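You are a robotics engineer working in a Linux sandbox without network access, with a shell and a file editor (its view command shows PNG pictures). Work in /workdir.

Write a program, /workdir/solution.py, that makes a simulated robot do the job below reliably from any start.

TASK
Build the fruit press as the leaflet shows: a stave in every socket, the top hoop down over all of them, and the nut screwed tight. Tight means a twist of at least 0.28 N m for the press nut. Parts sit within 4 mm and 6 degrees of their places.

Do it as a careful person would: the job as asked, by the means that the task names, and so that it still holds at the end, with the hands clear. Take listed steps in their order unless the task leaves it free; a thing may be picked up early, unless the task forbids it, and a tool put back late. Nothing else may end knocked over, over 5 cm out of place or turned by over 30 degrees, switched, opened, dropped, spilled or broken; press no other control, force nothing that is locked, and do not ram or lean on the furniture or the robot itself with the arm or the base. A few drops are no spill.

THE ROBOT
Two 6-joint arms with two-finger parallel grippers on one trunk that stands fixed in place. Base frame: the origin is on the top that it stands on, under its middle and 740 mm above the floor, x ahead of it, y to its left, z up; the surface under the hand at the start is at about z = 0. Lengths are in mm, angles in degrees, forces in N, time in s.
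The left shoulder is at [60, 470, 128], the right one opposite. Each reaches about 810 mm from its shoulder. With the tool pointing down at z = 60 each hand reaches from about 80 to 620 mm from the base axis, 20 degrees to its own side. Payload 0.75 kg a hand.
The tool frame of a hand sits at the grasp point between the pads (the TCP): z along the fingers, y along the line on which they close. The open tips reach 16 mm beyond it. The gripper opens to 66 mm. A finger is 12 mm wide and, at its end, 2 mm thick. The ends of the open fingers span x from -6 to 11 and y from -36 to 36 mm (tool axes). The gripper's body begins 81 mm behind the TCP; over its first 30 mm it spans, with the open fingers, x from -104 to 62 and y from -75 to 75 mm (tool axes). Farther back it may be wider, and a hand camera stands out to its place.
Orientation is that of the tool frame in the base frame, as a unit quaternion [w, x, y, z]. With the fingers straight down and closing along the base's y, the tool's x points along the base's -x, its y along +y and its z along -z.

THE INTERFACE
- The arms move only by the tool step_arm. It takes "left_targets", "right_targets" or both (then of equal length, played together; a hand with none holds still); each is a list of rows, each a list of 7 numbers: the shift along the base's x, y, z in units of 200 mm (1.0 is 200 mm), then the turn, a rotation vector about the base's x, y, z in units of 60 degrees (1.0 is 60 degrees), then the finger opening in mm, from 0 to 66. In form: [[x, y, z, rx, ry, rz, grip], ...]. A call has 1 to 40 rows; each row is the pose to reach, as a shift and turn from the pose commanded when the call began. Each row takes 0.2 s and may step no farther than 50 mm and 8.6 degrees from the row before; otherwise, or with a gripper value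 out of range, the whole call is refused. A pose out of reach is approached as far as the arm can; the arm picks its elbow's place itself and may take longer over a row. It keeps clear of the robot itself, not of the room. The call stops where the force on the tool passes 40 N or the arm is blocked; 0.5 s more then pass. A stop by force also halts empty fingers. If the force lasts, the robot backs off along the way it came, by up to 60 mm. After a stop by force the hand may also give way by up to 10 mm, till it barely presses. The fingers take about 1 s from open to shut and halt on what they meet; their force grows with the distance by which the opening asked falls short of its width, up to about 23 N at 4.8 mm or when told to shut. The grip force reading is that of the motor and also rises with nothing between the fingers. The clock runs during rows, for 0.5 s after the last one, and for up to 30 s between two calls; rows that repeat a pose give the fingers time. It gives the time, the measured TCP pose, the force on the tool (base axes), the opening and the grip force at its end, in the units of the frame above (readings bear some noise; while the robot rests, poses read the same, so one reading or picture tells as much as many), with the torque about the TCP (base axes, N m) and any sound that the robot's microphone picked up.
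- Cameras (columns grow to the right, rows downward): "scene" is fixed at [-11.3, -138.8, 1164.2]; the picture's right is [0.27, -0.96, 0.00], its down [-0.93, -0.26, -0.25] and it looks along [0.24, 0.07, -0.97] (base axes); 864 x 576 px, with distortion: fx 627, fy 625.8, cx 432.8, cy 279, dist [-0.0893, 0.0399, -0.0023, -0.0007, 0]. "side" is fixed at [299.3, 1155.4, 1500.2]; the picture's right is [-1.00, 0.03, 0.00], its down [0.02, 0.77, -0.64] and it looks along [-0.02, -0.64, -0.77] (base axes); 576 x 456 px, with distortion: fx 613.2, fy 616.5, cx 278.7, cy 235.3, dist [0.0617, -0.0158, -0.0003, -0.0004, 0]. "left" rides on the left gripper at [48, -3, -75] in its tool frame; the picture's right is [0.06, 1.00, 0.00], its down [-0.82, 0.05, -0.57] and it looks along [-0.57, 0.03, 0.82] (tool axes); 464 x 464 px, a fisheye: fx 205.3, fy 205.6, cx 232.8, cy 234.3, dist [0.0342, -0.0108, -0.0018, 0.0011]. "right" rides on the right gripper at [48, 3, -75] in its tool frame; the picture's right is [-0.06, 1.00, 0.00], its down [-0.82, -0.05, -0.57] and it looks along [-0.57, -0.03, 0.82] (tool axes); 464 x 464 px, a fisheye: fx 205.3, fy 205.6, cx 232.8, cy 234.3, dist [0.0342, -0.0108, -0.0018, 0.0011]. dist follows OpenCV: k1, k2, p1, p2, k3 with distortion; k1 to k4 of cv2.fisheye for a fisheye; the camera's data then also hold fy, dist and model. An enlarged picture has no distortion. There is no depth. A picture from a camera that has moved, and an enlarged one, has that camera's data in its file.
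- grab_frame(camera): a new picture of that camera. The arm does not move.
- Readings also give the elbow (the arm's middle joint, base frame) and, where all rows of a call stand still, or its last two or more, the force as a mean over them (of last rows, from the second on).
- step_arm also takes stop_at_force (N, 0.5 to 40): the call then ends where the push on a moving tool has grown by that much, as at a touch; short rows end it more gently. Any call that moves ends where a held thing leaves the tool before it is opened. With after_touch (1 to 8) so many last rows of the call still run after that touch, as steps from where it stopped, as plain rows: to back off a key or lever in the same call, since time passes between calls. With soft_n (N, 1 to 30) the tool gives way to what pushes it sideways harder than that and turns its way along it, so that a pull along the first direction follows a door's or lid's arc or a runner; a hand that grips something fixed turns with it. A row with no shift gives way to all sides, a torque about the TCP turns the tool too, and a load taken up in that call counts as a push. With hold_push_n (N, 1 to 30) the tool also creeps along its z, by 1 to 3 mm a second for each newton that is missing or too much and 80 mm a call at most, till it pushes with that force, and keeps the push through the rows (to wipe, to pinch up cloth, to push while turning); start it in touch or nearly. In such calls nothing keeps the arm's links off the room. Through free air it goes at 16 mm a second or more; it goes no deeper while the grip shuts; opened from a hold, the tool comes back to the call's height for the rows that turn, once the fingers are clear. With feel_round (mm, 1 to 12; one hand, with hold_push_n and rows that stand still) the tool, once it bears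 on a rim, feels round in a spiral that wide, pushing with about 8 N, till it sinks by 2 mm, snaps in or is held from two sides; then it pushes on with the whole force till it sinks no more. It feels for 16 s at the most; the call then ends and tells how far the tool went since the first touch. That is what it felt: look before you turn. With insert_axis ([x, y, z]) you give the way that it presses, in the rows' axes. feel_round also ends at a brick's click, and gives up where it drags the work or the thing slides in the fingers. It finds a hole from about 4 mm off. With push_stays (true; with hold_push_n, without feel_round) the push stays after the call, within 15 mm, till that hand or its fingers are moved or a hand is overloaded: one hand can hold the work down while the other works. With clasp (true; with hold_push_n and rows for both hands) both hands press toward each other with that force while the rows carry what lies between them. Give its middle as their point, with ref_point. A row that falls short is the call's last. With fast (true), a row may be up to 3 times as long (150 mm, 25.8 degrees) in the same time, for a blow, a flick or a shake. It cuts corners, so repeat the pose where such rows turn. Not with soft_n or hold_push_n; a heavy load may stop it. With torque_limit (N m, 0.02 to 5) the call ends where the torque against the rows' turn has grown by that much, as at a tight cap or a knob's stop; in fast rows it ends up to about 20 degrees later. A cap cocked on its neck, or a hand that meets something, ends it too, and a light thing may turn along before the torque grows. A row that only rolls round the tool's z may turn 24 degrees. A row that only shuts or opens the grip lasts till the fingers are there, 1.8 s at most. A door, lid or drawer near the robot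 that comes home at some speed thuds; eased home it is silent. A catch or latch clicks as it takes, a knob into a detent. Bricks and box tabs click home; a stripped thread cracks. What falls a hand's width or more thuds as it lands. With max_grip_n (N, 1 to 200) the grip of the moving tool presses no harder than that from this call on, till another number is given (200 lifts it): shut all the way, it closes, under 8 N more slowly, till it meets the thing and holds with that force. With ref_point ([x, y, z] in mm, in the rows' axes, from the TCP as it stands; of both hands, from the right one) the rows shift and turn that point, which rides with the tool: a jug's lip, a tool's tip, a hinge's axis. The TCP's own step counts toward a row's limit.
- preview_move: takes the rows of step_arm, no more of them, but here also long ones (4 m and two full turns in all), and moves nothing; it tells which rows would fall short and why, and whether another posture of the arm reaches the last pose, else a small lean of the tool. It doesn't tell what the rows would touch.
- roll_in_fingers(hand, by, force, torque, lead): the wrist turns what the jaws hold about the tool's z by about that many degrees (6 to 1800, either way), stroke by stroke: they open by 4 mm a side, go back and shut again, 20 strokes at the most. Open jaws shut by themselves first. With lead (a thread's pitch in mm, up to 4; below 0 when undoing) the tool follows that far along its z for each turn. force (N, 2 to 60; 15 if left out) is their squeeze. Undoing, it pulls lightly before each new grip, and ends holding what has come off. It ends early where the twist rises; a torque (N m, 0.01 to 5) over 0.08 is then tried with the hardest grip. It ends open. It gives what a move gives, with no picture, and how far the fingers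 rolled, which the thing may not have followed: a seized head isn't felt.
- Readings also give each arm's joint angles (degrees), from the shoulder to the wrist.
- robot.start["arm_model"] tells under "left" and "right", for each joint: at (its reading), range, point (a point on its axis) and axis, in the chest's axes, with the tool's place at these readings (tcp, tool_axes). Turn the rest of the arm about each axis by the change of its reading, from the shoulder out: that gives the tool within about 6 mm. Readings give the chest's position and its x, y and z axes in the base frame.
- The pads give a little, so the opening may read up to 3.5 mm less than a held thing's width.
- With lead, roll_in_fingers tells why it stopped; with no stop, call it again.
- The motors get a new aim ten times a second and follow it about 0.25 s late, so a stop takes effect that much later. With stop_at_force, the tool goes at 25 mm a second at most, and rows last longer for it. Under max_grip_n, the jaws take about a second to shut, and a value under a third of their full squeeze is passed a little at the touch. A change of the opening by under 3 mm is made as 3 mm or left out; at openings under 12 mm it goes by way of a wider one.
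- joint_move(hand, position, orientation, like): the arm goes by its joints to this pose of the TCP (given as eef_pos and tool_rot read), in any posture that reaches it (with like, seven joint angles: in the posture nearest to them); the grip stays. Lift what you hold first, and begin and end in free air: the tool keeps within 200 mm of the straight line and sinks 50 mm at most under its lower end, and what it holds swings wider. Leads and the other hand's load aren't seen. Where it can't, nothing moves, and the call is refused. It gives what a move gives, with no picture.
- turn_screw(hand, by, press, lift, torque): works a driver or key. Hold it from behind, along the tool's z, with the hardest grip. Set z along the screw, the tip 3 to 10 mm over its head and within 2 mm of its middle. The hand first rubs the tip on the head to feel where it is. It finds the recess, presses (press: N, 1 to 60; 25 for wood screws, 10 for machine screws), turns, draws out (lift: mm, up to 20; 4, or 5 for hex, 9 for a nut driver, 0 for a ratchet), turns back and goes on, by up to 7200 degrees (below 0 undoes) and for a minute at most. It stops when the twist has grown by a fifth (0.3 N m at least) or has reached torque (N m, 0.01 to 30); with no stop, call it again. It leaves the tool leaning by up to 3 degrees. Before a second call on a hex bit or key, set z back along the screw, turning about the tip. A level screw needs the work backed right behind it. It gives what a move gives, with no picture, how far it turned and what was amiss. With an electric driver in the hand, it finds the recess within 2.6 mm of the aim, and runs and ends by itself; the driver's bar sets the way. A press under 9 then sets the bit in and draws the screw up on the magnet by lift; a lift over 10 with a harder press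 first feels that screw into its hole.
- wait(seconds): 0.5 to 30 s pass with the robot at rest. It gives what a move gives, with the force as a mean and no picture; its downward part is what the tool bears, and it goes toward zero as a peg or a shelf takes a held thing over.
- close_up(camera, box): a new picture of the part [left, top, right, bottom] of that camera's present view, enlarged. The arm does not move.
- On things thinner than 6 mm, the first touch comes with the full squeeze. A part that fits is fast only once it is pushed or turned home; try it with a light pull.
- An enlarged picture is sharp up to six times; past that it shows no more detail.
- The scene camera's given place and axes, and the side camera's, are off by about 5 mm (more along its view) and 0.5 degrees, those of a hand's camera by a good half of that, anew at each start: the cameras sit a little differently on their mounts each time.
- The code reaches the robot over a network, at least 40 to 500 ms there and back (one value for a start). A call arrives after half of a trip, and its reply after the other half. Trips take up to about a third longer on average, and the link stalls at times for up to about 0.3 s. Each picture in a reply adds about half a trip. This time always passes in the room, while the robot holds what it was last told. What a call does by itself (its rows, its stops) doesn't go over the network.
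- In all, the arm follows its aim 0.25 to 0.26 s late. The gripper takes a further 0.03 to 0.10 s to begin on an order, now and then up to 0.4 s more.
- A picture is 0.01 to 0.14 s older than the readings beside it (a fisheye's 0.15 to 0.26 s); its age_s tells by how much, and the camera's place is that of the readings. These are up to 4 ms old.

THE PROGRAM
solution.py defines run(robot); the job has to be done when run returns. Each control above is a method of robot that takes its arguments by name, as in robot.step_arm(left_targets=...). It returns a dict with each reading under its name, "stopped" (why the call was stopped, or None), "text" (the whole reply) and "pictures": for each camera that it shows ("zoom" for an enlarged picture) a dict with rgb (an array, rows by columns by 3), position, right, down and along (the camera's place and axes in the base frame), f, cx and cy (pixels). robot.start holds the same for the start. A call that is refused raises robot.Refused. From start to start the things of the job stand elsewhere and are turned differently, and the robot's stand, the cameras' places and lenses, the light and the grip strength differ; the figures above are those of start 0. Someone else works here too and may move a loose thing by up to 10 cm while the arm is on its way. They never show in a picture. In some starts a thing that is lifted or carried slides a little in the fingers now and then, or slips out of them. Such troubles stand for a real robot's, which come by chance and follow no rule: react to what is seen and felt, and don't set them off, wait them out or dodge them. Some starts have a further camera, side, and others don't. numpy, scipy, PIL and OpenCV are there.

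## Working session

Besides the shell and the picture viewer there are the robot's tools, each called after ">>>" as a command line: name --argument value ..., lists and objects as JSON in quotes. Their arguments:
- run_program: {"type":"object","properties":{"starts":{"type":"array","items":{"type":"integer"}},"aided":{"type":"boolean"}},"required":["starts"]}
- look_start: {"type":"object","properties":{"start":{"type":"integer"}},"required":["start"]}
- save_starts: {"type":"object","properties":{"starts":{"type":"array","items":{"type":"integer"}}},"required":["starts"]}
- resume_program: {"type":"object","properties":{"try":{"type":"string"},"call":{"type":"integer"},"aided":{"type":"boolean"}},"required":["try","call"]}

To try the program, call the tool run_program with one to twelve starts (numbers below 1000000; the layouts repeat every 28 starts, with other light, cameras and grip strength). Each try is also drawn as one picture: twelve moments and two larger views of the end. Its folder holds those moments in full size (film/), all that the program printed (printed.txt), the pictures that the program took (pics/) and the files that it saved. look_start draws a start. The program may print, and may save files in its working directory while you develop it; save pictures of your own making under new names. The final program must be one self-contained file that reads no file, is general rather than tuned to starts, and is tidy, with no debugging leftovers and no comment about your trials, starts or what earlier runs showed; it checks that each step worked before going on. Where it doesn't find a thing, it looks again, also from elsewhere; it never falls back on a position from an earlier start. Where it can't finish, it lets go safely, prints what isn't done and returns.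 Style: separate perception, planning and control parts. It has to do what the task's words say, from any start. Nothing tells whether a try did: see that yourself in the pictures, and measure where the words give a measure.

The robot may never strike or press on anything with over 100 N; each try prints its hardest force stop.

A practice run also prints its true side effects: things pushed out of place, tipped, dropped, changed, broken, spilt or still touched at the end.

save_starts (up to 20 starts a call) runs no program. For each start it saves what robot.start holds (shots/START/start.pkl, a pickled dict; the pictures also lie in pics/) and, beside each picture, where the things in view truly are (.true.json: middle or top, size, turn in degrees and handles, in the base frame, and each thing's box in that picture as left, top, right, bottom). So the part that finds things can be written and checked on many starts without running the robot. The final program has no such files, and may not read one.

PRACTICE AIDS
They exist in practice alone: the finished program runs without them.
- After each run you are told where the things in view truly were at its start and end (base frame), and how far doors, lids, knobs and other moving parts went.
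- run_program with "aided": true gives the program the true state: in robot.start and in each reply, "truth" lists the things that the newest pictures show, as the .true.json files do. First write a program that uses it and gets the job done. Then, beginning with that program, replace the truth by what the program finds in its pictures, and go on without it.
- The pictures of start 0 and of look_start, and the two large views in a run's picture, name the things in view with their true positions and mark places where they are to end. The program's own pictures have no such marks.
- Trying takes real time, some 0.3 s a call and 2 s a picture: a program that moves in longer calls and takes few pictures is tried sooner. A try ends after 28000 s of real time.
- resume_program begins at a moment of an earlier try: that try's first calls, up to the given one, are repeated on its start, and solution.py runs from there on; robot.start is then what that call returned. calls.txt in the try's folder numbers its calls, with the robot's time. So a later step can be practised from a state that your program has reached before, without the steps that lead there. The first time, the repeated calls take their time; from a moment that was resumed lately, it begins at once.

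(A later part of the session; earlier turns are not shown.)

```bash
cd /workdir; sed -n 340,373p runs/029_start33/log.txt | tr -s ' '| cut -c1-150; cd dev; python3 dv.py 29:33 139 140 142 143 144 148 153 159
```

```text
 #131 STAVE 0.95 n174 [-0.3 -0.4 -0. -0.1 -0.1 0.2]
 see_load r [-160.5 265.6 34.8] lean 0.7 w9.0 c281 t545 +1 [-0.1 -0.4 0. -0.6 0.5 -0.3]
 go r [-47.3 -33.6 89.6] lean 0.1 w8.8 c282 t555 +1 
 #132 STAVE 0.83 n151 [-0. 1.2 0.6 0.9 -0. -2.8]
 see_load r [-48.5 -33.7 86.8] lean 1.3 w8.8 c283 t555 +1 [ 0.4 0.5 -0.6 -0.6 0.2 2.2]
 #133 other 0.79 n416 [ 0.4 -0.1 -0.2 2.2 -0.9 0.6]
 slide r [-49.8 -34. 84. ] lean 0.4 w8.8 c285 t558 +1 [ 0. -0.4 -0.3 2.5 0.1 1. ]
 slide r [-46.3 -33.7 67.9] lean 0.9 w8.8 c286 t560 +1 [ 0.2 -0. -0. 0.5 0.4 -0.5]
 trim r [-46. -32.5 66.7] lean 1.0 w8.8 c291 t565 +5 [-0. 0. -0.1 0.4 -0.6 0.7]
 peck=False r [-46. -29.9 63.3] lean 1.2 w8.8 c292 t567 +7 
 slide r [-46.6 -28.5 70.8] lean 1.4 w9.0 c293 t568 +1 [-0.2 0.3 -0.4 1.1 -0.9 2.5]
 #134 STAVE 0.69 n131 [-2.2 -0.3 0.4 1.4 -0.5 0.6]
 #135 STAVE 0.72 n138 [-1.9 0.1 0.5 1.1 0.1 0.6]
 see_load r [-45.6 -31.8 71.3] lean 0.5 w9.0 c295 t568 +2 [-1.2 1.7 -1.1 -0.5 -0.3 2. ]
 slide r [-45.2 -33.3 66.3] lean 1.1 w9.0 c296 t570 +1 [-0. 0. -0. 1.6 0.3 1.2]
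 trim r [-43.9 -33.1 67. ] lean 1.5 w9.0 c298 t573 +2 [-0.5 0.2 -0.1 0.2 -0. 0.5]
 peck=False r [-44.1 -30.5 63.5] lean 1.4 w9.0 c299 t574 +4 
 slide r [-44.1 -29.9 72.3] lean 1.7 w9.0 c300 t576 +1 [-0.3 0.4 0.1 0.7 -0.1 1.3]
 #136 STAVE 0.63 n136 [-2.1 -0.1 -0.3 0.9 -0.2 0.1]
 #137 STAVE 0.59 n129 [-4.7 4.6 -0.2 -0.1 0. -0.1]
 see_load r [-43. -33.8 72.4] lean 0.6 w9.0 c302 t576 +2 [-3.2 2.8 -0.9 -0.6 -0.4 2. ]
 slide r [-45.6 -31.5 66.9] lean 1.0 w9.0 c303 t578 +1 [ 0.1 0. 0.2 -1. 0. 0.6]
 trim r [-46.7 -31.1 67.7] lean 1.2 w9.0 c306 t582 +3 [-0.2 0. -0. 0. -0.3 -0.2]
 peck=False r [-49.1 -30.4 63.1] lean 0.9 w9.0 c307 t584 +5 
 slide r [-50.8 -31. 70.6] lean 0.8 w9.0 c308 t585 +1 [ 0.2 -0.1 -0.1 1.5 0.1 2.5]
 #138 STAVE 0.76 n144 [-0.7 -2.2 -0. 1.3 -0.1 0.3]
 see_load r [-45.5 -32.2 70.9] lean 1.5 w9.0 c309 t585 +1 [-5.2 1.3 -0.9 -0.5 -1. 1.5]
 slide r [-48.1 -35.8 66.7] lean 0.9 w9.0 c310 t587 +1 [ 0.1 -0. 0. 1.3 0.7 0.8]
 trim r [-46.4 -34.9 66.6] lean 1.2 w8.8 c311 t588 +1 [ 0. 0.2 0.2 -0.3 0.1 0.9]
 peck=False r [-45.8 -30.3 63.3] lean 1.1 w9.0 c312 t590 +3 
 slide r [-47.1 -30.8 73.2] lean 1.0 w9.0 c313 t591 +1 [ 0.2 -0.2 -0.1 0.9 0.1 0.1]
 #139 STAVE 0.74 n157 [-1.2 -0.2 0.4 0.2 1.2 -0.2]
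 #140 STAVE 0.73 n156 [ 0.9 1.2 0.9 -0.4 1.9 0.3]
 see_load r [-46.5 -31.7 73.1] lean 0.3 w9.0 c315 t591 +2 [-6.4 1.8 -1.4 -0.5 0.2 1.9]
```

View /workdir/v/a.png

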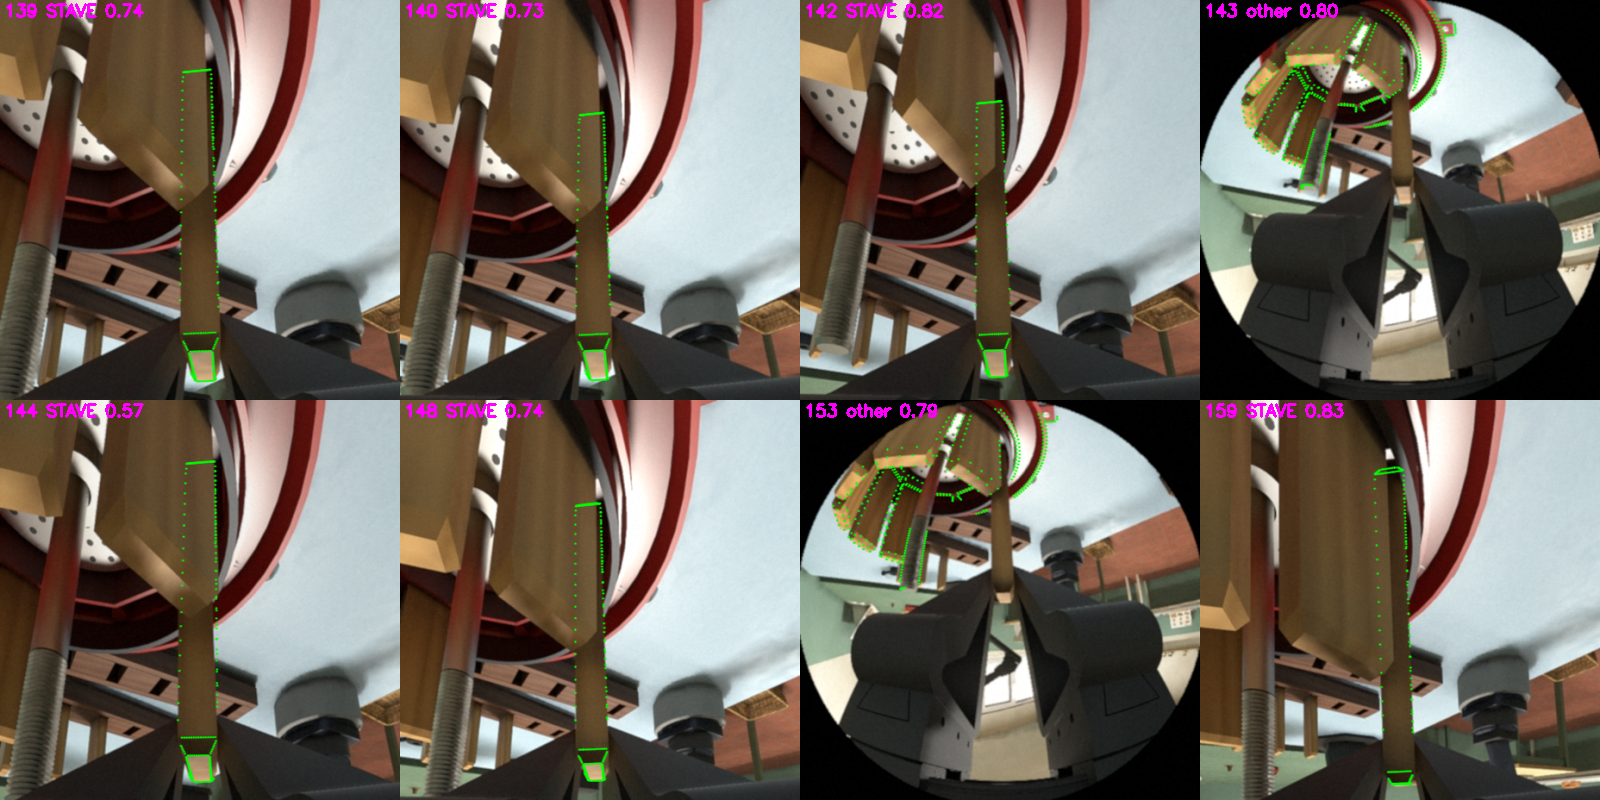

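```bash
cd /workdir; ls; wc -l src/*.py; cat /tmp/d1.txt | tail -12; ps aux | grep python | head
```

```text
dev
pics
runs
shots
solution.py
src
start0
v
    30 src/00_head.py
   265 src/10_geometry.py
   166 src/20_parts.py
   136 src/30_kinematics.py
   175 src/40_camera.py
   204 src/42_search.py
   151 src/44_rummage.py
   180 src/50_planning.py
   484 src/52_moves.py
   191 src/60_control.py
   238 src/65_rig.py
   332 src/70_job.py
  2552 total
109 25 ['press block->[ 135. -261.]', 'washer->[  8. 291.]', 'press nut->[124. 202.]'] OK  117s
110 26 ['press plate->[ 289. -276.]', 'press block->[ 265. -485.]', 'top hoop->[ 397. -520.]'] OK  151s
111 27 ['press nut->[ 69. 274.]', 'press block->[ 337. -152.]', 'press block->[ 472. -337.]'] OK relay(press block) 147s
112 0 ['washer->[157. 158.]', 'washer->[106. 158.]', 'press nut->[363. 407.]'] OK  121s
113 1 ['washer->[221. 432.]', 'press nut->[322. 463.]', 'press nut->[338. 505.]'] OK  106s
114 2 ['press nut->[ 80. 325.]', 'lower hoop->[549. 402.]', 'press block->[ 270. -269.]'] OK  111s
115 3 ['washer->[411.  81.]', 'press nut->[273. 339.]', 'top hoop->[ 265. -523.]'] OK  108s
116 4 ['press block->[ 113. -308.]', 'press nut->[180. 340.]', 'press nut->[224. 287.]'] OK  91s
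117 5 ['press nut->[458. 356.]', 'press block->[ 105. -280.]', 'lower hoop->[511. 217.]'] OK relay(press nut) 110s
118 6 ['washer->[534. 248.]', 'press block->[ 116. -303.]', 'press plate->[339. -91.]'] OK SHOVE 129s
119 7 ['press block->[ 123. -201.]', 'strainer disc->[491.  -9.]', 'press nut->[185. 254.]'] OK  98s
120 8 ['top hoop->[ 272. -451.]', 'washer->[148. 362.]', 'lower hoop->[443. 442.]'] OK  113s
agent    11153  0.0  0.0   4320  2684 ?        S    01:56   0:00 grep python
```

```bash
cd /workdir; cat src/00_head.py src/10_geometry.py src/20_parts.py
```

```text
"""Builds the fruit press of the leaflet with two arms.

Order of work: strainer disc, lower hoop, ten staves, top hoop, press plate,
two crossed press blocks, washer, press nut.

Lengths are in mm and angles in degrees.  A pose is a 4x4 matrix.  A part's own
frame sits at the middle of its underside, with z up.
"""
import collections
import contextlib
import functools
import itertools

import cv2
import numpy as np
from scipy.optimize import least_squares
from scipy.spatial import ConvexHull
from scipy.spatial.transform import Rotation


class Setback(Exception):
    """A step did not work out."""


class Impasse(Setback):
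    """There is nothing to be tried as things stand."""


# A fit to a picture that shows too little ends in a ValueError.
TROUBLES = Setback, ValueError
# =============================================================================
# Geometry
# =============================================================================

UP = np.array([0.0, 0.0, 1.0])


def turn(vector):
    """Rotation matrix of a rotation vector."""
    return cv2.Rodrigues(np.radians(np.asarray(vector, float)))[0]


def turn_of(matrix):
    """Rotation vector of a rotation matrix."""
    return Rotation.from_matrix(matrix[:3, :3]).as_rotvec(degrees=True)


def about_y(angle):
    c, s = np.cos(np.radians(angle)), np.sin(np.radians(angle))
    return np.array([[c, 0, s], [0, 1, 0], [-s, 0, c]])


def about_z(angle):
    c, s = np.cos(np.radians(angle)), np.sin(np.radians(angle))
    return np.array([[c, -s, 0], [s, c, 0], [0, 0, 1]])


def pose(position=(0, 0, 0), rotation=None):
    T = np.eye(4)
    T[:3, 3] = position
    if rotation is not None:
        T[:3, :3] = rotation
    return T


def upright(x, y, z=0.0, yaw=0.0):
    return pose((x, y, z), about_z(yaw))


def turned(T, period):
    """T after each turn by the period about its own z; a period of 0 stands for any turn."""
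    return [T @ upright(0, 0, 0, yaw) for yaw in np.arange(0, 360, period or 15)]


def flat(T, z=0.0):
    """The upright pose nearest to T, at the height z."""
    return upright(*T[:2, 3], z, yaw_of(T))


def inverse(T):
    return pose(-T[:3, :3].T @ T[:3, 3], T[:3, :3].T)


def carry(T, points):
    """Points given in the frame T, in the frame that T is given in."""
    return np.asarray(points, float) @ T[:3, :3].T + T[:3, 3]


def shifted(T, shift):
    return pose(T[:3, 3] + shift, T[:3, :3])


def nudged(T, step, pivot):
    """T turned by step[:3] about the pivot and shifted by step[3:]."""
    R = turn(step[:3])
    return pose(R @ (T[:3, 3] - pivot) + pivot + step[3:], R @ T[:3, :3])


def step_between(A, B, pivot):
    """The step for which nudged(A, step, pivot) is B."""
    D = B @ inverse(A)
    return np.r_[turn_of(D), carry(D, pivot) - pivot]


def differs(A, B, angle, distance):
    step = step_between(A, B, A[:3, 3])
    return norm(step[:3]) > angle or norm(step[3:]) > distance


def blend(A, B, share):
    return nudged(A, step_between(A, B, A[:3, 3]) * share, A[:3, 3])


def heading(vector):
    return float(np.degrees(np.arctan2(vector[1], vector[0])))


def yaw_of(T):
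    return heading(T[:3, 0])


def lean_of(T):
    return float(np.degrees(np.arccos(np.clip(T[2, 2], -1, 1))))


def is_upright(T):
    return lean_of(T) < 8


def wrap(angle, period=360.0):
    return (angle + period / 2) % period - period / 2


def norm(vectors):
    return np.linalg.norm(vectors, axis=-1)


def unit(vectors):
    vectors = np.asarray(vectors, float)
    return vectors / (norm(vectors)[..., None] + 1e-12)


def circle(radius, z, count=12, x=0.0):
    angles = np.arange(count) * 2 * np.pi / count
    return np.stack([x + radius * np.cos(angles), radius * np.sin(angles), 0 * angles + z], 1)


def thinned(array, count):
    return array[np.linspace(0, len(array) - 1, min(count, len(array))).astype(int)]


class Tube:
    """A hollow or full cylinder round the z axis."""

    def __init__(self, inner, outer, bottom, top):
        self.inner, self.outer, self.bottom, self.top = inner, outer, bottom, top
        self.corners = np.r_[circle(outer, bottom, 4), circle(outer, top, 4)]

    def gap(self, points):
        r, z = norm(points[:, :2]), points[:, 2]
        across = np.maximum(r - self.outer, self.inner - r) if self.inner else r - self.outer
        along = np.maximum(z - self.top, self.bottom - z)
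        return np.where((across > 0) & (along > 0), np.hypot(across, along), np.maximum(across, along))

    def hides(self, starts, rays, grow):
        """Which of the segments from starts to starts + rays pass through it."""
        dz = np.where(np.abs(rays[:, 2]) < 1e-9, 1e-9, rays[:, 2])
        a, b = (self.bottom - grow - starts[:, 2]) / dz, (self.top + grow - starts[:, 2]) / dz
        first, last = np.maximum(np.minimum(a, b), 0), np.minimum(np.maximum(a, b), 1)
        square = (rays[:, :2] ** 2).sum(1) + 1e-9
        middle = -(starts[:, :2] * rays[:, :2]).sum(1) / square
        miss = ((starts[:, :2] + rays[:, :2] * middle[:, None]) ** 2).sum(1)

        def length_within(radius):
            half = np.sqrt(np.maximum(max(radius, 0) ** 2 - miss, 0) / square)
            return np.maximum(np.minimum(last, middle + half) - np.maximum(first, middle - half), 0)

        return length_within(self.outer + grow) - length_within(self.inner - grow) > 1e-6


class Hull:
    """The convex hull of some corners."""

    def __init__(self, corners):
        self.corners = np.asarray(corners, float)
        self.planes = np.unique(ConvexHull(self.corners).equations.round(6), axis=0)

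    def gap(self, points):
        return (points @ self.planes[:, :3].T + self.planes[:, 3]).max(1)

    def hides(self, starts, rays, grow):
        height = starts @ self.planes[:, :3].T + self.planes[:, 3] - grow
        rate = rays @ self.planes[:, :3].T
        rate = np.where(np.abs(rate) < 1e-9, 1e-9, rate)
        crossing = -height / rate
        return np.where(rate < 0, crossing, 0).max(1).clip(0) < np.where(rate > 0, crossing, 1).min(1).clip(None, 1)

    def ridges(self):
        """Pairs of corners that share two faces."""
        on = np.abs(self.corners @ self.planes[:, :3].T + self.planes[:, 3]) < 1e-3
        return [(self.corners[i], self.corners[j]) for i, j in itertools.combinations(range(len(on)), 2)
                if (on[i] & on[j]).sum() >= 2]


def box(x, y, z):
    """The box that spans the three ranges."""
    return Hull(list(itertools.product(x, y, z)))


class Shape:
    """Solids, for clearance and hiding, and the edges that show in a picture.

    An edge is kept as samples: a point, its tangent and, at the rim of a lit
    top face, the direction in which the picture gets darker (else zero).
    """

    def __init__(self, *solids):
        self.solids = list(solids)
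        self.edges = np.zeros((0, 3, 3))
        self.barrels = []

    def ring(self, radius, z, spacing=2.5, darker=0, x=0.0):
        count = max(20, int(2 * np.pi * radius / spacing))
        angles = (np.arange(count) + 0.5) * 2 * np.pi / count
        out = np.stack([np.cos(angles), np.sin(angles), 0 * angles], 1)
        self.edges = np.r_[self.edges, np.stack([out * radius + (x, 0, z), np.cross(UP, out), out * darker], 1)]
        return self

    def line(self, a, b, spacing=2.5, darker=(0, 0, 0)):
        a, b = np.asarray(a, float), np.asarray(b, float)
        count = max(1, int(norm(b - a) / spacing))
        points = a + np.outer((np.arange(count) + 1) / (count + 1), b - a)
        self.edges = np.r_[self.edges, np.stack(np.broadcast_arrays(points, unit(b - a), darker), 1)]
        return self

    def barrel(self, radius, a, b):
        """A cylinder wall round the line from a to b, of which the two outlines show."""
        self.barrels.append((radius, np.asarray(a, float), np.asarray(b, float)))
        return self

    def tube(self, inner, outer, bottom, top, spacing=2.5):
        self.solids.append(Tube(inner, outer, bottom, top))
        for z in (bottom, top):
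            self.ring(outer, z, spacing)
            if inner:
                self.ring(inner, z, spacing)
        return self.barrel(outer, UP * bottom, UP * top) if top - bottom > 7 else self

    def hull(self, solid, spacing=2.5):
        self.solids.append(solid)
        for a, b in solid.ridges():
            self.line(a, b, spacing)
        return self

    def edges_from(self, eye):
        """The edge samples with the barrels' outlines as seen from the eye."""
        outlines = Shape()
        for radius, a, b in self.barrels:
            axis = unit(b - a)
            toward = eye - a - axis * ((eye - a) @ axis)
            share = radius / (norm(toward) + 1e-9)
            for side in (-1, 1) if share < 1 else ():
                out = unit(toward) * share + np.cross(axis, unit(toward)) * side * np.sqrt(1 - share ** 2)
                outlines.line(a + out * radius, b + out * radius, 2.0)
        return np.r_[self.edges, outlines.edges]

    def hides(self, points, eye, grow):
        hidden = np.zeros(len(points), bool)
        for solid in self.solids:
            hidden |= solid.hides(points, eye - points, grow)
        return hidden

    def gap(self, points):
        return np.min([solid.gap(points) for solid in self.solids], axis=0)

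    def corners(self):
        return np.concatenate([solid.corners for solid in self.solids])

    def core(self):
        """Some points well inside the solids."""
        points = np.random.default_rng(0).uniform(self.corners.min(0), self.corners.max(0), (6000, 3))
        gaps = self.gap(points)
        return points[gaps < max(0.5 * gaps.min(), -1.5)][:80]

    def bounds(self):
        """Middle and radius of a ball round the solids."""
        middle = (self.corners.min(0) + self.corners.max(0)) / 2
        return middle, norm(self.corners - middle).max()

    def frame(self, margin):
        """Points round the shape, a margin wide of it."""
        return np.concatenate([self.corners + step for step in margin * np.r_[np.eye(3)[:2], -np.eye(3)[:2]]])
# =============================================================================
# The things, with their measures
# =============================================================================

FLOOR, SOCKET_TOP, COLLAR_TOP, RIM_TOP, SPINDLE_TOP = 40.0, 59.0, 66.1, 53.8, 192.0
STAVE_LENGTH, STAVE_CIRCLE = 110.0, 57.6
RACK_FLOOR, RACK_TOP, RACK_SLOTS = 6.0, 30.0, (-90, -45, 0, 45, 90)
THREAD_START, NUT_SEAT = 179.0, 167.0


def press_rims():
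    """The pan with its spout, the collar and the spindle."""
    shape = Shape(Tube(0, 101.2, 0, FLOOR), Tube(98, 101.2, 0, RIM_TOP), Tube(72.3, 75, FLOOR, COLLAR_TOP),
                  Tube(0, 6, FLOOR, SPINDLE_TOP - 1), box((-126, -100), (-4, 4), (0, 42)))
    shape.ring(101.2, RIM_TOP, 4).ring(98, RIM_TOP, 4, darker=-1)
    shape.ring(75, COLLAR_TOP, 4, darker=1).ring(72.3, COLLAR_TOP, 4, darker=-1)
    return shape.ring(5, SPINDLE_TOP, 1).barrel(6, UP * (SPINDLE_TOP - 45), UP * (SPINDLE_TOP - 3))


@functools.cache
def press_shape(filled=()):
    """The whole base with its four feet and ten sockets, and with staves in the sockets at these yaws."""
    shape = press_rims()
    for yaw in filled:
        shape.hull(Hull(stave_solid(STAVE_CIRCLE, FLOOR).corners @ about_z(yaw).T), 8)
    for k in range(10):
        R = about_z(36 * k)
        for radius, side in ((49.7, -1), (52.1, 1)):
            shape.line(R @ (radius, -15, SOCKET_TOP + 1.1), R @ (radius, 15, SOCKET_TOP + 1.1), 4, side * R[:, 0])
        for side in (-1, 1):
            shape.line(R @ (52.6, 14.5 * side, SOCKET_TOP), R @ (64.4, 14.5 * side, SOCKET_TOP), 2.5, -side * R[:, 1])
    for k in range(4):
        foot = np.array([(106, -9, 4), (122, -9, 4), (122, 9, 4), (106, 9, 4)]) @ about_z(45 + 90 * k).T
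        shape.solids.append(Hull(np.r_[foot, foot * (1, 1, 0)]))
        for a, b in zip(foot, foot[1:]):
            shape.line(a, b, 3)
    return shape


def stave_solid(x=0.0, z=0.0):
    levels = ((0, 2), (4, 0), (STAVE_LENGTH - 4, 0), (STAVE_LENGTH, 2))
    return Hull([(x + i * (5 - cut), j * (14 - cut), z + level) for i in (-1, 1) for j in (-1, 1) for level, cut in levels])


def stave_shape():
    """Its short edges tell as much as its long ones, so they get as many samples."""
    shape = Shape(stave_solid())
    for a, b in shape.solids[0].ridges():
        shape.line(a, b, max(0.6, norm(b - a) / 20))
    return shape


@functools.cache
def rack_shape(filled):
    """A rack with staves in these of its slots."""
    shape = Shape().hull(box((-111.8, 111.8), (-23.3, 23.3), (0, RACK_TOP)), 4)
    for x in RACK_SLOTS:
        if x in filled:
            shape.hull(stave_solid(x, RACK_FLOOR), 4)
        else:
            rim = np.array([(x - 6, -15.2), (x + 6, -15.2), (x + 6, 15.2), (x - 6, 15.2)])
            for a, b in zip(rim, np.roll(rim, 1, 0)):
                shape.line((*a, RACK_TOP), (*b, RACK_TOP))
    return shape


def nut_shape():
    shape = Shape().tube(6.45, 16, 0, 22, 1.5)
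    for side in (-1, 1):
        x = 43.0 * side
        shape.solids += [Hull([(a * side, *p[:2] + (0, 16)) for a in (15, 38) for p in circle(4.7, 0)]),
                         Hull(np.r_[circle(5, 8, x=x), circle(8.5, 13, x=x), circle(8.5, 19, x=x), circle(5, 24, x=x)])]
        shape.barrel(4.8, (17 * side, 0, 16), (34 * side, 0, 16))
        shape.ring(8.5, 13, 2, x=x).ring(8.5, 19, 2, x=x).ring(5, 24, 2, x=x)
    return shape


def leaflet_shape():
    corners = [(0, -210, 0), (0, 210, 0), (140, 210, 262), (140, -210, 262)]
    shape = Shape(Hull(corners + [(188, -210, 0), (188, 210, 0)]))
    for a, b in zip(corners, corners[1:] + corners[:1]):
        shape.line(a, b, 10)
    return shape


def foot_plates(shoulders):
    """The rims of the plates on which the arms stand, without their rear sides."""
    shape, rim = Shape(), circle(110.4, 4.5, 8) @ about_z(-157.5).T
    for shoulder in shoulders:
        for a, b in itertools.pairwise(rim + shoulder * (1, 1, 0)):
            shape.line(a, b, 6)
    return shape


def finger_shape(width):
    """Both fingers in the tool's frame, with the edges of their ends."""
    shape = Shape()
    for side in (-1, 1):
        def at(x, out, z):
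            return x, side * (width / 2 + out), z

        levels = ((16, -1.6, 8.5, 0, 1.7), (-36, -20, 22, 4, 25.5), (-52, -27, 31, 7, 29), (-76, -19, 25, 7, 29))
        shape.solids.append(Hull([at(x, out, z) for z, *xs, inner, outer in levels for x in xs for out in (inner, outer)]))
        shape.line(at(-1.6, 0, 16), at(8.5, 0, 16), 0.5)
        shape.line(at(-1.6, 0, 16), at(-15.3, 3.9, -24), 1.5).line(at(8.5, 1.7, 16), at(16.8, 19.4, -24), 1.5)
    return shape


class Kind:
    """A kind of thing: its shape, the turn after which it looks the same (0 if round) and its colour.

    The colour is given as ranges of warmth, greenness and lightness against the
    table's, and shows at the face points.  It may stand at any yaw unless a range is given.
    Its rests are the ways in which it can lie on the table, the handiest first.
    """

    def __init__(self, name, shape, period, faces, colour, reversible=False, rests=(np.eye(3),), yaws=None):
        self.name, self.shape, self.period, self.colour, self.rests = name, shape, period, colour, rests
        self.faces = np.asarray(faces, float)
        self.flips = [np.eye(4), pose(2 * shape.bounds[0], about_y(180))][:1 + reversible]
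        self.yaws = yaws or (0, period or 1)

    def alike(self, T):
        """The poses in which it takes the same room as at T."""
        return [U @ flip for U in turned(T, self.period) for flip in self.flips]

    def middle(self, T):
        return carry(T, self.shape.bounds[0])

    def righted(self, T):
        """The same pose with a reversible thing's z pointing up rather than down."""
        return max((T @ flip for flip in self.flips), key=lambda U: U[2, 2])

    def spread(self, T, lean, yaw, side, height):
        """How far off a pose may be; the yaw of a round thing that lies level is left alone."""
        return lean, lean, yaw if self.period or abs(T[2, 2]) < 0.99 else 0.01, side, side, height


RED = (0.9, 2.0), (-0.75, -0.25), (-2.0, -0.3)
OAK = (0.6, 1.1), (0.0, 0.13), (-0.8, 0.2)
WALNUT = (0.5, 1.05), (-0.14, 0.0), (-1.6, -0.45)
BLACK = (-0.15, 0.35), (-0.08, 0.08), (-3.0, -0.55)
STEEL = (0.12, 0.45), (-0.08, 0.08), (-1.2, 0.4)
BRASS = (0.4, 1.8), (0.12, 0.45), (-1.1, 0.4)
PAPER = (0.15, 0.5), (-0.08, 0.08), (-0.45, 0.6)

UPSIDE_DOWN, ON_ITS_SIDES = about_y(180), (about_y(90), about_y(90) @ about_z(90))

RIMS = press_rims()
PRESS = Kind("press", press_shape(), 36, np.r_[circle(87, FLOOR), circle(68, SOCKET_TOP)], RED)
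FEET = Kind("press", PRESS.shape, 90, np.r_[circle(119, 4, 4), circle(106, 4, 4)] @ about_z(45).T, RED)
RACK = Kind("rack", rack_shape(RACK_SLOTS), 180, [(x, y, 116) for x in RACK_SLOTS for y in (-6, 6)], OAK)
EMPTY_RACK = Kind("rack", rack_shape(()), 180, [(x, y, RACK_TOP) for x in (-70, 25, 70) for y in (-19, 19)], WALNUT)
STRAINER = Kind("strainer disc", Shape().tube(6.75, 46, 0, 3, 2).tube(6.75, 14, 3, 15, 1.5), 0, circle(35, 3), STEEL)
LOWER_HOOP = Kind("lower hoop", Shape().tube(65.35, 68.5, 0, 20), 0, circle(67, 20, 24), BLACK, True)
STAVE = Kind("stave", stave_shape(), 180, [(0, y, STAVE_LENGTH) for y in (-8, 0, 8)], OAK, True, ON_ITS_SIDES)
TOP_HOOP = Kind("top hoop", Shape(Tube(48.5, 68.3, 0, 19), Tube(46.8, 70, 0, 2)).ring(48.7, 19).ring(68.1, 19).ring(70, 0),
                0, circle(58, 19), RED)
PLATE = Kind("press plate", Shape().tube(7.1, 45, 0, 12, 2).tube(7.1, 21, 12, 25, 1.5), 0, circle(35, 12), OAK)
BLOCK = Kind("press block", Shape().hull(box((-34, 34), (-20, 20), (0, 39)), 2).ring(7.1, 39, 1.5), 180,
             [(x, y, 39) for x in (-27, -15, 15, 27) for y in (-13, 13)], WALNUT, True, (np.eye(3), *ON_ITS_SIDES))
WASHER = Kind("washer", Shape().tube(6.75, 19, 0, 9, 1.5), 0, circle(13, 9), BRASS, True)
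NUT = Kind("press nut", nut_shape(), 180, np.r_[circle(11, 22, 4), [(x, 0, 22) for x in (-43, -26, 26, 43)]], BLACK)
LEAFLET = Kind("leaflet", leaflet_shape(), 360,
               [(0.47 * a, y, 0.88 * a) for a in (8, 80, 150, 220, 289) for y in (-202, -100, 0, 100, 202)], PAPER, yaws=(-45, 45))
STOCK = (PRESS, RACK, RACK, LEAFLET, TOP_HOOP, LOWER_HOOP, PLATE, STRAINER, BLOCK, BLOCK, NUT, WASHER)
```

```bash
cd /workdir; cat src/30_kinematics.py src/40_camera.py
```

```text
# =============================================================================
# Kinematics
# =============================================================================

UPPER_ARM = np.array([60.0, 0.0, 300.0])
FOREARM = 300.0
WRIST_TO_TCP = 199.7
JOINT_LOW = np.array([-175.0, -104.0, 2.0, -175.0, -105.0, -175.0])
JOINT_HIGH = np.array([175.0, 70.0, 178.0, 175.0, 126.0, 175.0])
FINGERS_DOWN = np.diag([-1.0, 1.0, -1.0])


def loads(q):
    """How hard the arm's weight pulls on each joint, as a share of the most."""
    upper, fore = np.sin(np.radians([q[1] + 11.3, q[1] + q[2]]))
    hand = (about_y(q[1] + q[2]) @ about_z(q[3]) @ about_y(q[4]))[:, 2]
    return np.array([0, 0.55 * upper + 0.4 * fore + 0.12 * hand[0], fore + 0.3 * hand[0], -fore * hand[1], hand[0], 0])


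class Linkage:
    """The nominal arm.  Joints: waist, shoulder, elbow, forearm roll, wrist pitch, tool roll."""

    def __init__(self, shoulder):
        self.shoulder = np.asarray(shoulder, float)

    def frames(self, q):
        """Elbow, wrist and tool pose."""
        R = about_z(q[0]) @ about_y(q[1])
        elbow = self.shoulder + R @ UPPER_ARM
        R = R @ about_y(q[2])
        wrist = elbow + R[:, 2] * FOREARM
        R = R @ about_z(q[3]) @ about_y(q[4]) @ about_z(q[5])
        return elbow, wrist, pose(wrist + R[:, 2] * WRIST_TO_TCP, R)

    def tool(self, q):
        return self.frames(q)[2]

    def joints(self, T):
        """The elbow-up, wrist-down posture for a tool pose; None beyond its reach."""
        wrist = T[:3, 3] - T[:3, 2] * WRIST_TO_TCP - self.shoulder
        upper, kink = norm(UPPER_ARM), np.arctan2(UPPER_ARM[0], UPPER_ARM[2])
        cosine = (wrist @ wrist - upper ** 2 - FOREARM ** 2) / (2 * upper * FOREARM)
        if abs(cosine) > 1:
            return None
        bend = np.arccos(cosine)
        lean = (np.arctan2(norm(wrist[:2]), wrist[2])
                - np.arctan2(FOREARM * np.sin(bend), upper + FOREARM * np.cos(bend)))
        arm = [heading(wrist), np.degrees(lean - kink), np.degrees(bend + kink)]
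        M = (about_z(arm[0]) @ about_y(arm[1] + arm[2])).T @ T[:3, :3]
        return np.array(arm + [heading(M[:, 2]), np.degrees(np.arccos(np.clip(M[2, 2], -1, 1))),
                               heading([-M[2, 0], M[2, 1]])])

    def room(self, q):
        """How many degrees a posture stays from the joints' ends, a straight elbow or wrist, and the forearm."""
        if q is None:
            return -1.0
        forearm = (about_y(q[4]) @ about_z(q[5]))[2] * -1
        block_to_forearm = np.degrees(np.arccos(forearm @ unit((-1, 0, 1))))
        return min((q - JOINT_LOW).min(), (JOINT_HIGH - q).min(), q[2] - 28, q[4] - 12, 110 - abs(q[3]), block_to_forearm - 25)

    def jacobian(self, q, point=None):
        """Step of the tool (turn, then shift of the point) for a degree of each joint."""
        T = self.tool(q)
        point = T[:3, 3] if point is None else point
        return np.stack([step_between(T, self.tool(q + d * 0.01), point) * 100 for d in np.eye(6)], 1)

    def rows_between(self, start, goal):
        """Evenly spaced postures up to the goal, near enough to each other to be rows."""
        for count in itertools.count(1):
            postures = np.linspace(start, goal, count + 1)
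            tools = [self.tool(q) for q in postures]
            steps = np.array([step_between(A, B, A[:3, 3]) for A, B in zip(tools, tools[1:])])
            rolls_only = np.abs(goal - start)[:5].max() < 1e-6
            if norm(steps[:, :3]).max() < (23 if rolls_only else 8.4) and norm(steps[:, 3:]).max() < 48:
                return postures[1:]


class Calibration:
    """Where the tool and its camera truly are for given joint readings.

    The unknowns are the joints' offsets, their sag under the arm's weight, the
    camera's seat on the gripper and the shoulder's place in the room.  They are
    fitted to what the camera has seen of the press.  What is left over at the
    latest sighting is kept as a local correction.
    """

    SPREAD = np.r_[[2.0] * 6, [0.7] * 4, [0.4] * 3, [0.4] * 3, [0.5] * 3, [10.0, 10.0, 3.0]]
    USUAL = np.r_[[0.0] * 6, 0.0, 1.0, 0.0, 0.0, [0.0] * 12]
    SCATTER = np.diag([0.12] * 3 + [0.4] * 3) ** 2

    def __init__(self, linkage, mount):
        self.linkage, self.seat = linkage, mount
        self.values = self.USUAL.copy()
        self.sightings = []
        self.local = np.eye(4)

    @property
    def is_made(self):
        return len(self.sightings) > 3

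    def mount(self, values=None):
        values = self.values if values is None else values
        return nudged(self.seat, values[10:16], np.array([0, 0, 16]))

    def stand(self, values):
        return nudged(np.eye(4), values[16:], self.linkage.shoulder)

    @staticmethod
    def bend(q, values):
        return values[:6] + np.r_[0, values[6:10], 0] * loads(q)

    def modelled(self, q, values):
        return self.stand(values) @ self.linkage.tool(q + self.bend(q, values))

    def tool(self, q):
        return self.local @ self.modelled(q, self.values)

    def joints(self, T):
        """The readings at which the tool is truly at T; None beyond its reach."""
        bent = self.linkage.joints(inverse(self.local @ self.stand(self.values)) @ T)
        return None if bent is None else bent - self.bend(bent - self.bend(bent, self.values), self.values)

    def add_sighting(self, q, camera, information, pivot):
        """The camera's pose was measured, with this information on a step about the pivot."""
        covariance = np.linalg.inv(information + 1e-4 * np.eye(6)) + self.SCATTER
        self.sightings.append((q, camera, np.linalg.cholesky(np.linalg.inv(covariance)).T, pivot))
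        self.sightings = self.sightings[:6] + self.sightings[6:][-14:]

        def misfit(values):
            mount = self.mount(values)
            errors = [root @ step_between(seen, self.modelled(q, values) @ mount, pivot)
                      for q, seen, root, pivot in self.sightings]
            return np.concatenate([(values - self.USUAL) / self.SPREAD] + [e / (1 + e @ e / 30) ** 0.25 for e in errors])

        self.values = least_squares(misfit, self.values, x_scale=self.SPREAD, max_nfev=8).x
        self.local = camera @ inverse(self.modelled(q, self.values) @ self.mount())
# =============================================================================
# Perception: pictures and the fit of a shape to their edges
# =============================================================================

def camera_view(robot, camera):
    """A new picture of a camera."""
    return View(robot.grab_frame(camera=camera)["pictures"][camera],
                lambda box: robot.close_up(camera=camera, box=box)["pictures"]["zoom"])


class View:
    """A picture with its lens and the pose of its camera (x right, y down, z ahead).

    zoom, if given, takes a box of the picture and gives an enlarged picture of it.
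    """

    def __init__(self, picture, zoom=None):
        u, _, vt = np.linalg.svd(np.stack([picture["right"], picture["down"], picture["along"]], 1))
        self.camera = self.given = pose(picture["position"], u @ vt)
        self.image = np.asarray(picture["rgb"], np.float32)
        self.size = np.array(self.image.shape[1::-1])
        self.focal = np.array([picture["f"], picture.get("fy", picture["f"])])
        self.centre = np.array([picture["cx"], picture["cy"]])
        self.lens, self.distortion = picture.get("model"), picture.get("dist")
        self.zoom, self.screens, self.fields = zoom, [], {}

    @property
    def eye(self):
        return self.camera[:3, 3]

    def table(self):
        return table_colour(self)

    def pixels(self, points):
        local = (np.asarray(points, float) - self.eye) @ self.camera[:3, :3]
        if self.lens == "fisheye":
            off = norm(local[..., :2]) + 1e-9
            angle = np.arctan2(off, local[..., 2]).clip(0, 1.7)
            bent = angle * np.polyval(np.r_[self.distortion[::-1], 1.0], angle ** 2)
            flat = local[..., :2] * (bent / off)[..., None]
        else:
            flat = local[..., :2] / np.maximum(local[..., 2:], 1e-3)
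            if self.lens == "radial":
                k1, k2, p1, p2, k3 = self.distortion
                x, y = flat[..., 0], flat[..., 1]
                r2 = np.minimum(x * x + y * y, 2.0)
                gain = 1 + r2 * (k1 + r2 * (k2 + r2 * k3))
                flat = np.stack([x * gain + 2 * p1 * x * y + p2 * (r2 + 2 * x * x),
                                 y * gain + 2 * p2 * x * y + p1 * (r2 + 2 * y * y)], -1)
        return flat * self.focal + self.centre

    def rays(self, pixels):
        """Directions of pixels in the camera's frame, for a lens without distortion."""
        flat = (np.asarray(pixels, float) - self.centre) / self.focal
        return unit(np.concatenate([flat, np.ones_like(flat[..., :1])], -1))

    def shows(self, pixels, margin=3):
        inside = (pixels > margin).all(-1) & (pixels < self.size - 1 - margin).all(-1)
        if self.lens == "fisheye":
            inside &= norm(pixels - self.centre) < self.size[0] / 2 - 4 - margin
        return inside

    def sample(self, pixels, image=None):
        flat = np.asarray(pixels, np.float32).clip(-1e4, 1e4)
        count = flat.size // 2
        grid = np.resize(flat, (count // 512 + 1, 512, 2))
        values = cv2.remap(self.image if image is None else image, grid, None, cv2.INTER_LINEAR, borderMode=cv2.BORDER_REPLICATE)
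        return values.reshape(-1, *values.shape[2:])[:count].reshape(flat.shape[:-1] + values.shape[2:])

    def hidden(self, points, others=(), grow=1.5):
        """Which points lie behind the gripper or behind other (shape, pose) pairs."""
        hidden = np.zeros(len(points), bool)
        for shape, T in [*self.screens, *others]:
            back = inverse(T)
            hidden |= shape.hides(carry(back, points), carry(back, self.eye), grow)
        return hidden

    def box_round(self, points):
        """The box of the picture's own shape that holds the points."""
        pixels = self.pixels(points)
        low, high = np.maximum(pixels.min(0) - 8, 0), np.minimum(pixels.max(0) + 8, self.size)
        half = self.size / 2 * np.clip(((high - low) / self.size).max(), 1 / 6, 0.8)
        middle = np.clip((low + high) / 2, half, self.size - half)
        return [int(v) for v in np.r_[middle - half, middle + half]]

    def closer(self, points):
        """A new view, enlarged on the points."""
        close = View(self.zoom(self.box_round(points)))
        close.camera, close.screens, close.table = self.camera @ inverse(self.given) @ close.given, self.screens, self.table
        return close

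    def scale_at(self, point):
        """Pixels to the mm."""
        across = unit(np.cross(point - self.eye, self.camera[:3, 1]))
        return float(norm(self.pixels(point + across) - self.pixels(point)))


def visible_edges(view, shape, T, others=()):
    """The shape's edge samples that show in the view, with their pixels and normals there."""
    eye = carry(inverse(T), view.eye)
    edges = shape.edges_from(eye)
    edges = edges[~shape.hides(edges[:, 0], eye, -0.25)]
    points = carry(T, edges[:, 0])
    pixels = view.pixels(points)
    along = view.pixels(carry(T, edges[:, 0] + 0.1 * edges[:, 1])) - pixels
    normals = unit(along[:, ::-1] * [1, -1])
    darker = view.pixels(carry(T, edges[:, 0] + 0.1 * edges[:, 2])) - pixels
    normals[(darker * normals).sum(1) < 0] *= -1
    keep = view.shows(pixels) & ~view.hidden(points, others)
    return edges[keep], pixels[keep], normals[keep]


def contrast(change, brightness):
    """How strongly a change of colour shows; hue counts more than shade."""
    shade = change.mean(-1, keepdims=True)
    return np.sqrt(shade[..., 0] ** 2 + 1.5 * ((change - shade) ** 2).sum(-1)) / (brightness + 25)


def edge_peaks(view, pixels, normals, signed, reach):
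    """Places and strengths of the edges that are met along the normals."""
    offsets = np.arange(-reach - 1, reach + 1.01, 0.5)
    line = pixels[:, None] + normals[:, None] * offsets[None, :, None]
    aside = (normals[:, ::-1] * [1, -1])[:, None]
    profile = sum(view.sample(line + k * aside) for k in (-1, 0, 1)) / 3
    change = 2 * np.gradient(profile, axis=1)
    brightness = profile.mean((1, 2))[:, None]
    strength = np.where(signed[:, None], -change[..., 0] / (brightness + 25), contrast(change, brightness))
    before, here, after = strength[:, :-2], strength[:, 1:-1], strength[:, 2:]
    peak = (here >= before) & (here > after) & (here > 0.02)
    places = offsets[1:-1] + 0.25 * (before - after) / np.minimum(before - 2 * here + after, -1e-9)
    return np.where(peak, places, 0), np.where(peak, np.minimum(here, 0.4), 0)


class Fit:
    """A shape's pose, the share of its edges that agree, and the information on a step about the pivot."""

    def __init__(self, T, support=0.0, count=0, information=np.zeros((6, 6))):
        self.pose, self.support, self.count, self.information = T, support, count, information


def fit_shape(view, shape, start, spread, reach, others=(), pivot=None, expected=None):
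    """Moves the shape until its edges lie on those of the picture.

    spread gives the likely step (three turns, three shifts) from the expected
    pose, reach how many pixels off the start may be.
    """
    expected = start if expected is None else expected
    pivot = expected[:3, 3] if pivot is None else pivot
    prior = np.diag(1 / np.square(spread))
    step = step_between(expected, start, pivot)
    reaches = [reach]
    while reaches[-1] > 2.5:
        reaches.append(max(2.0, 0.5 * reaches[-1]))
    for reach in reaches + [2.0]:
        edges, pixels, normals = visible_edges(view, shape, nudged(expected, step, pivot), others)
        if len(edges) < 12:
            return Fit(start)
        places, strengths = edge_peaks(view, pixels, normals, edges[:, 2].any(1), np.ceil(reach))

        def offsets(trial):
            return ((view.pixels(carry(nudged(expected, trial, pivot), edges[:, 0])) - pixels) * normals).sum(1)

        slopes = np.stack([offsets(step + d * 0.01) * 100 for d in np.eye(6)], 1)
        change, rows = np.zeros(6), np.arange(len(edges))
        for width in reach * np.array([0.8, 0.6, 0.45, 0.35]):
            misses = places - (slopes @ change)[:, None]
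            best = (np.sqrt(strengths) * np.exp(-0.5 * (misses / (1.4 * width)) ** 2)).argmax(1)
            miss, strength = misses[rows, best], strengths[rows, best]
            weights = np.minimum(strength / 0.08, 1) / (1 + (miss / width) ** 2) ** 2 / max(1.0, width / 2) ** 2
            information = slopes.T @ (slopes * weights[:, None])
            change += np.linalg.solve(information + prior, slopes.T @ (weights * miss) - prior @ (step + change))
        step = step + change
    agree = (np.abs(miss) < 1.0) & (strength > 0.025)
    return Fit(nudged(expected, step, pivot), agree.mean(), int(agree.sum()), information)
```

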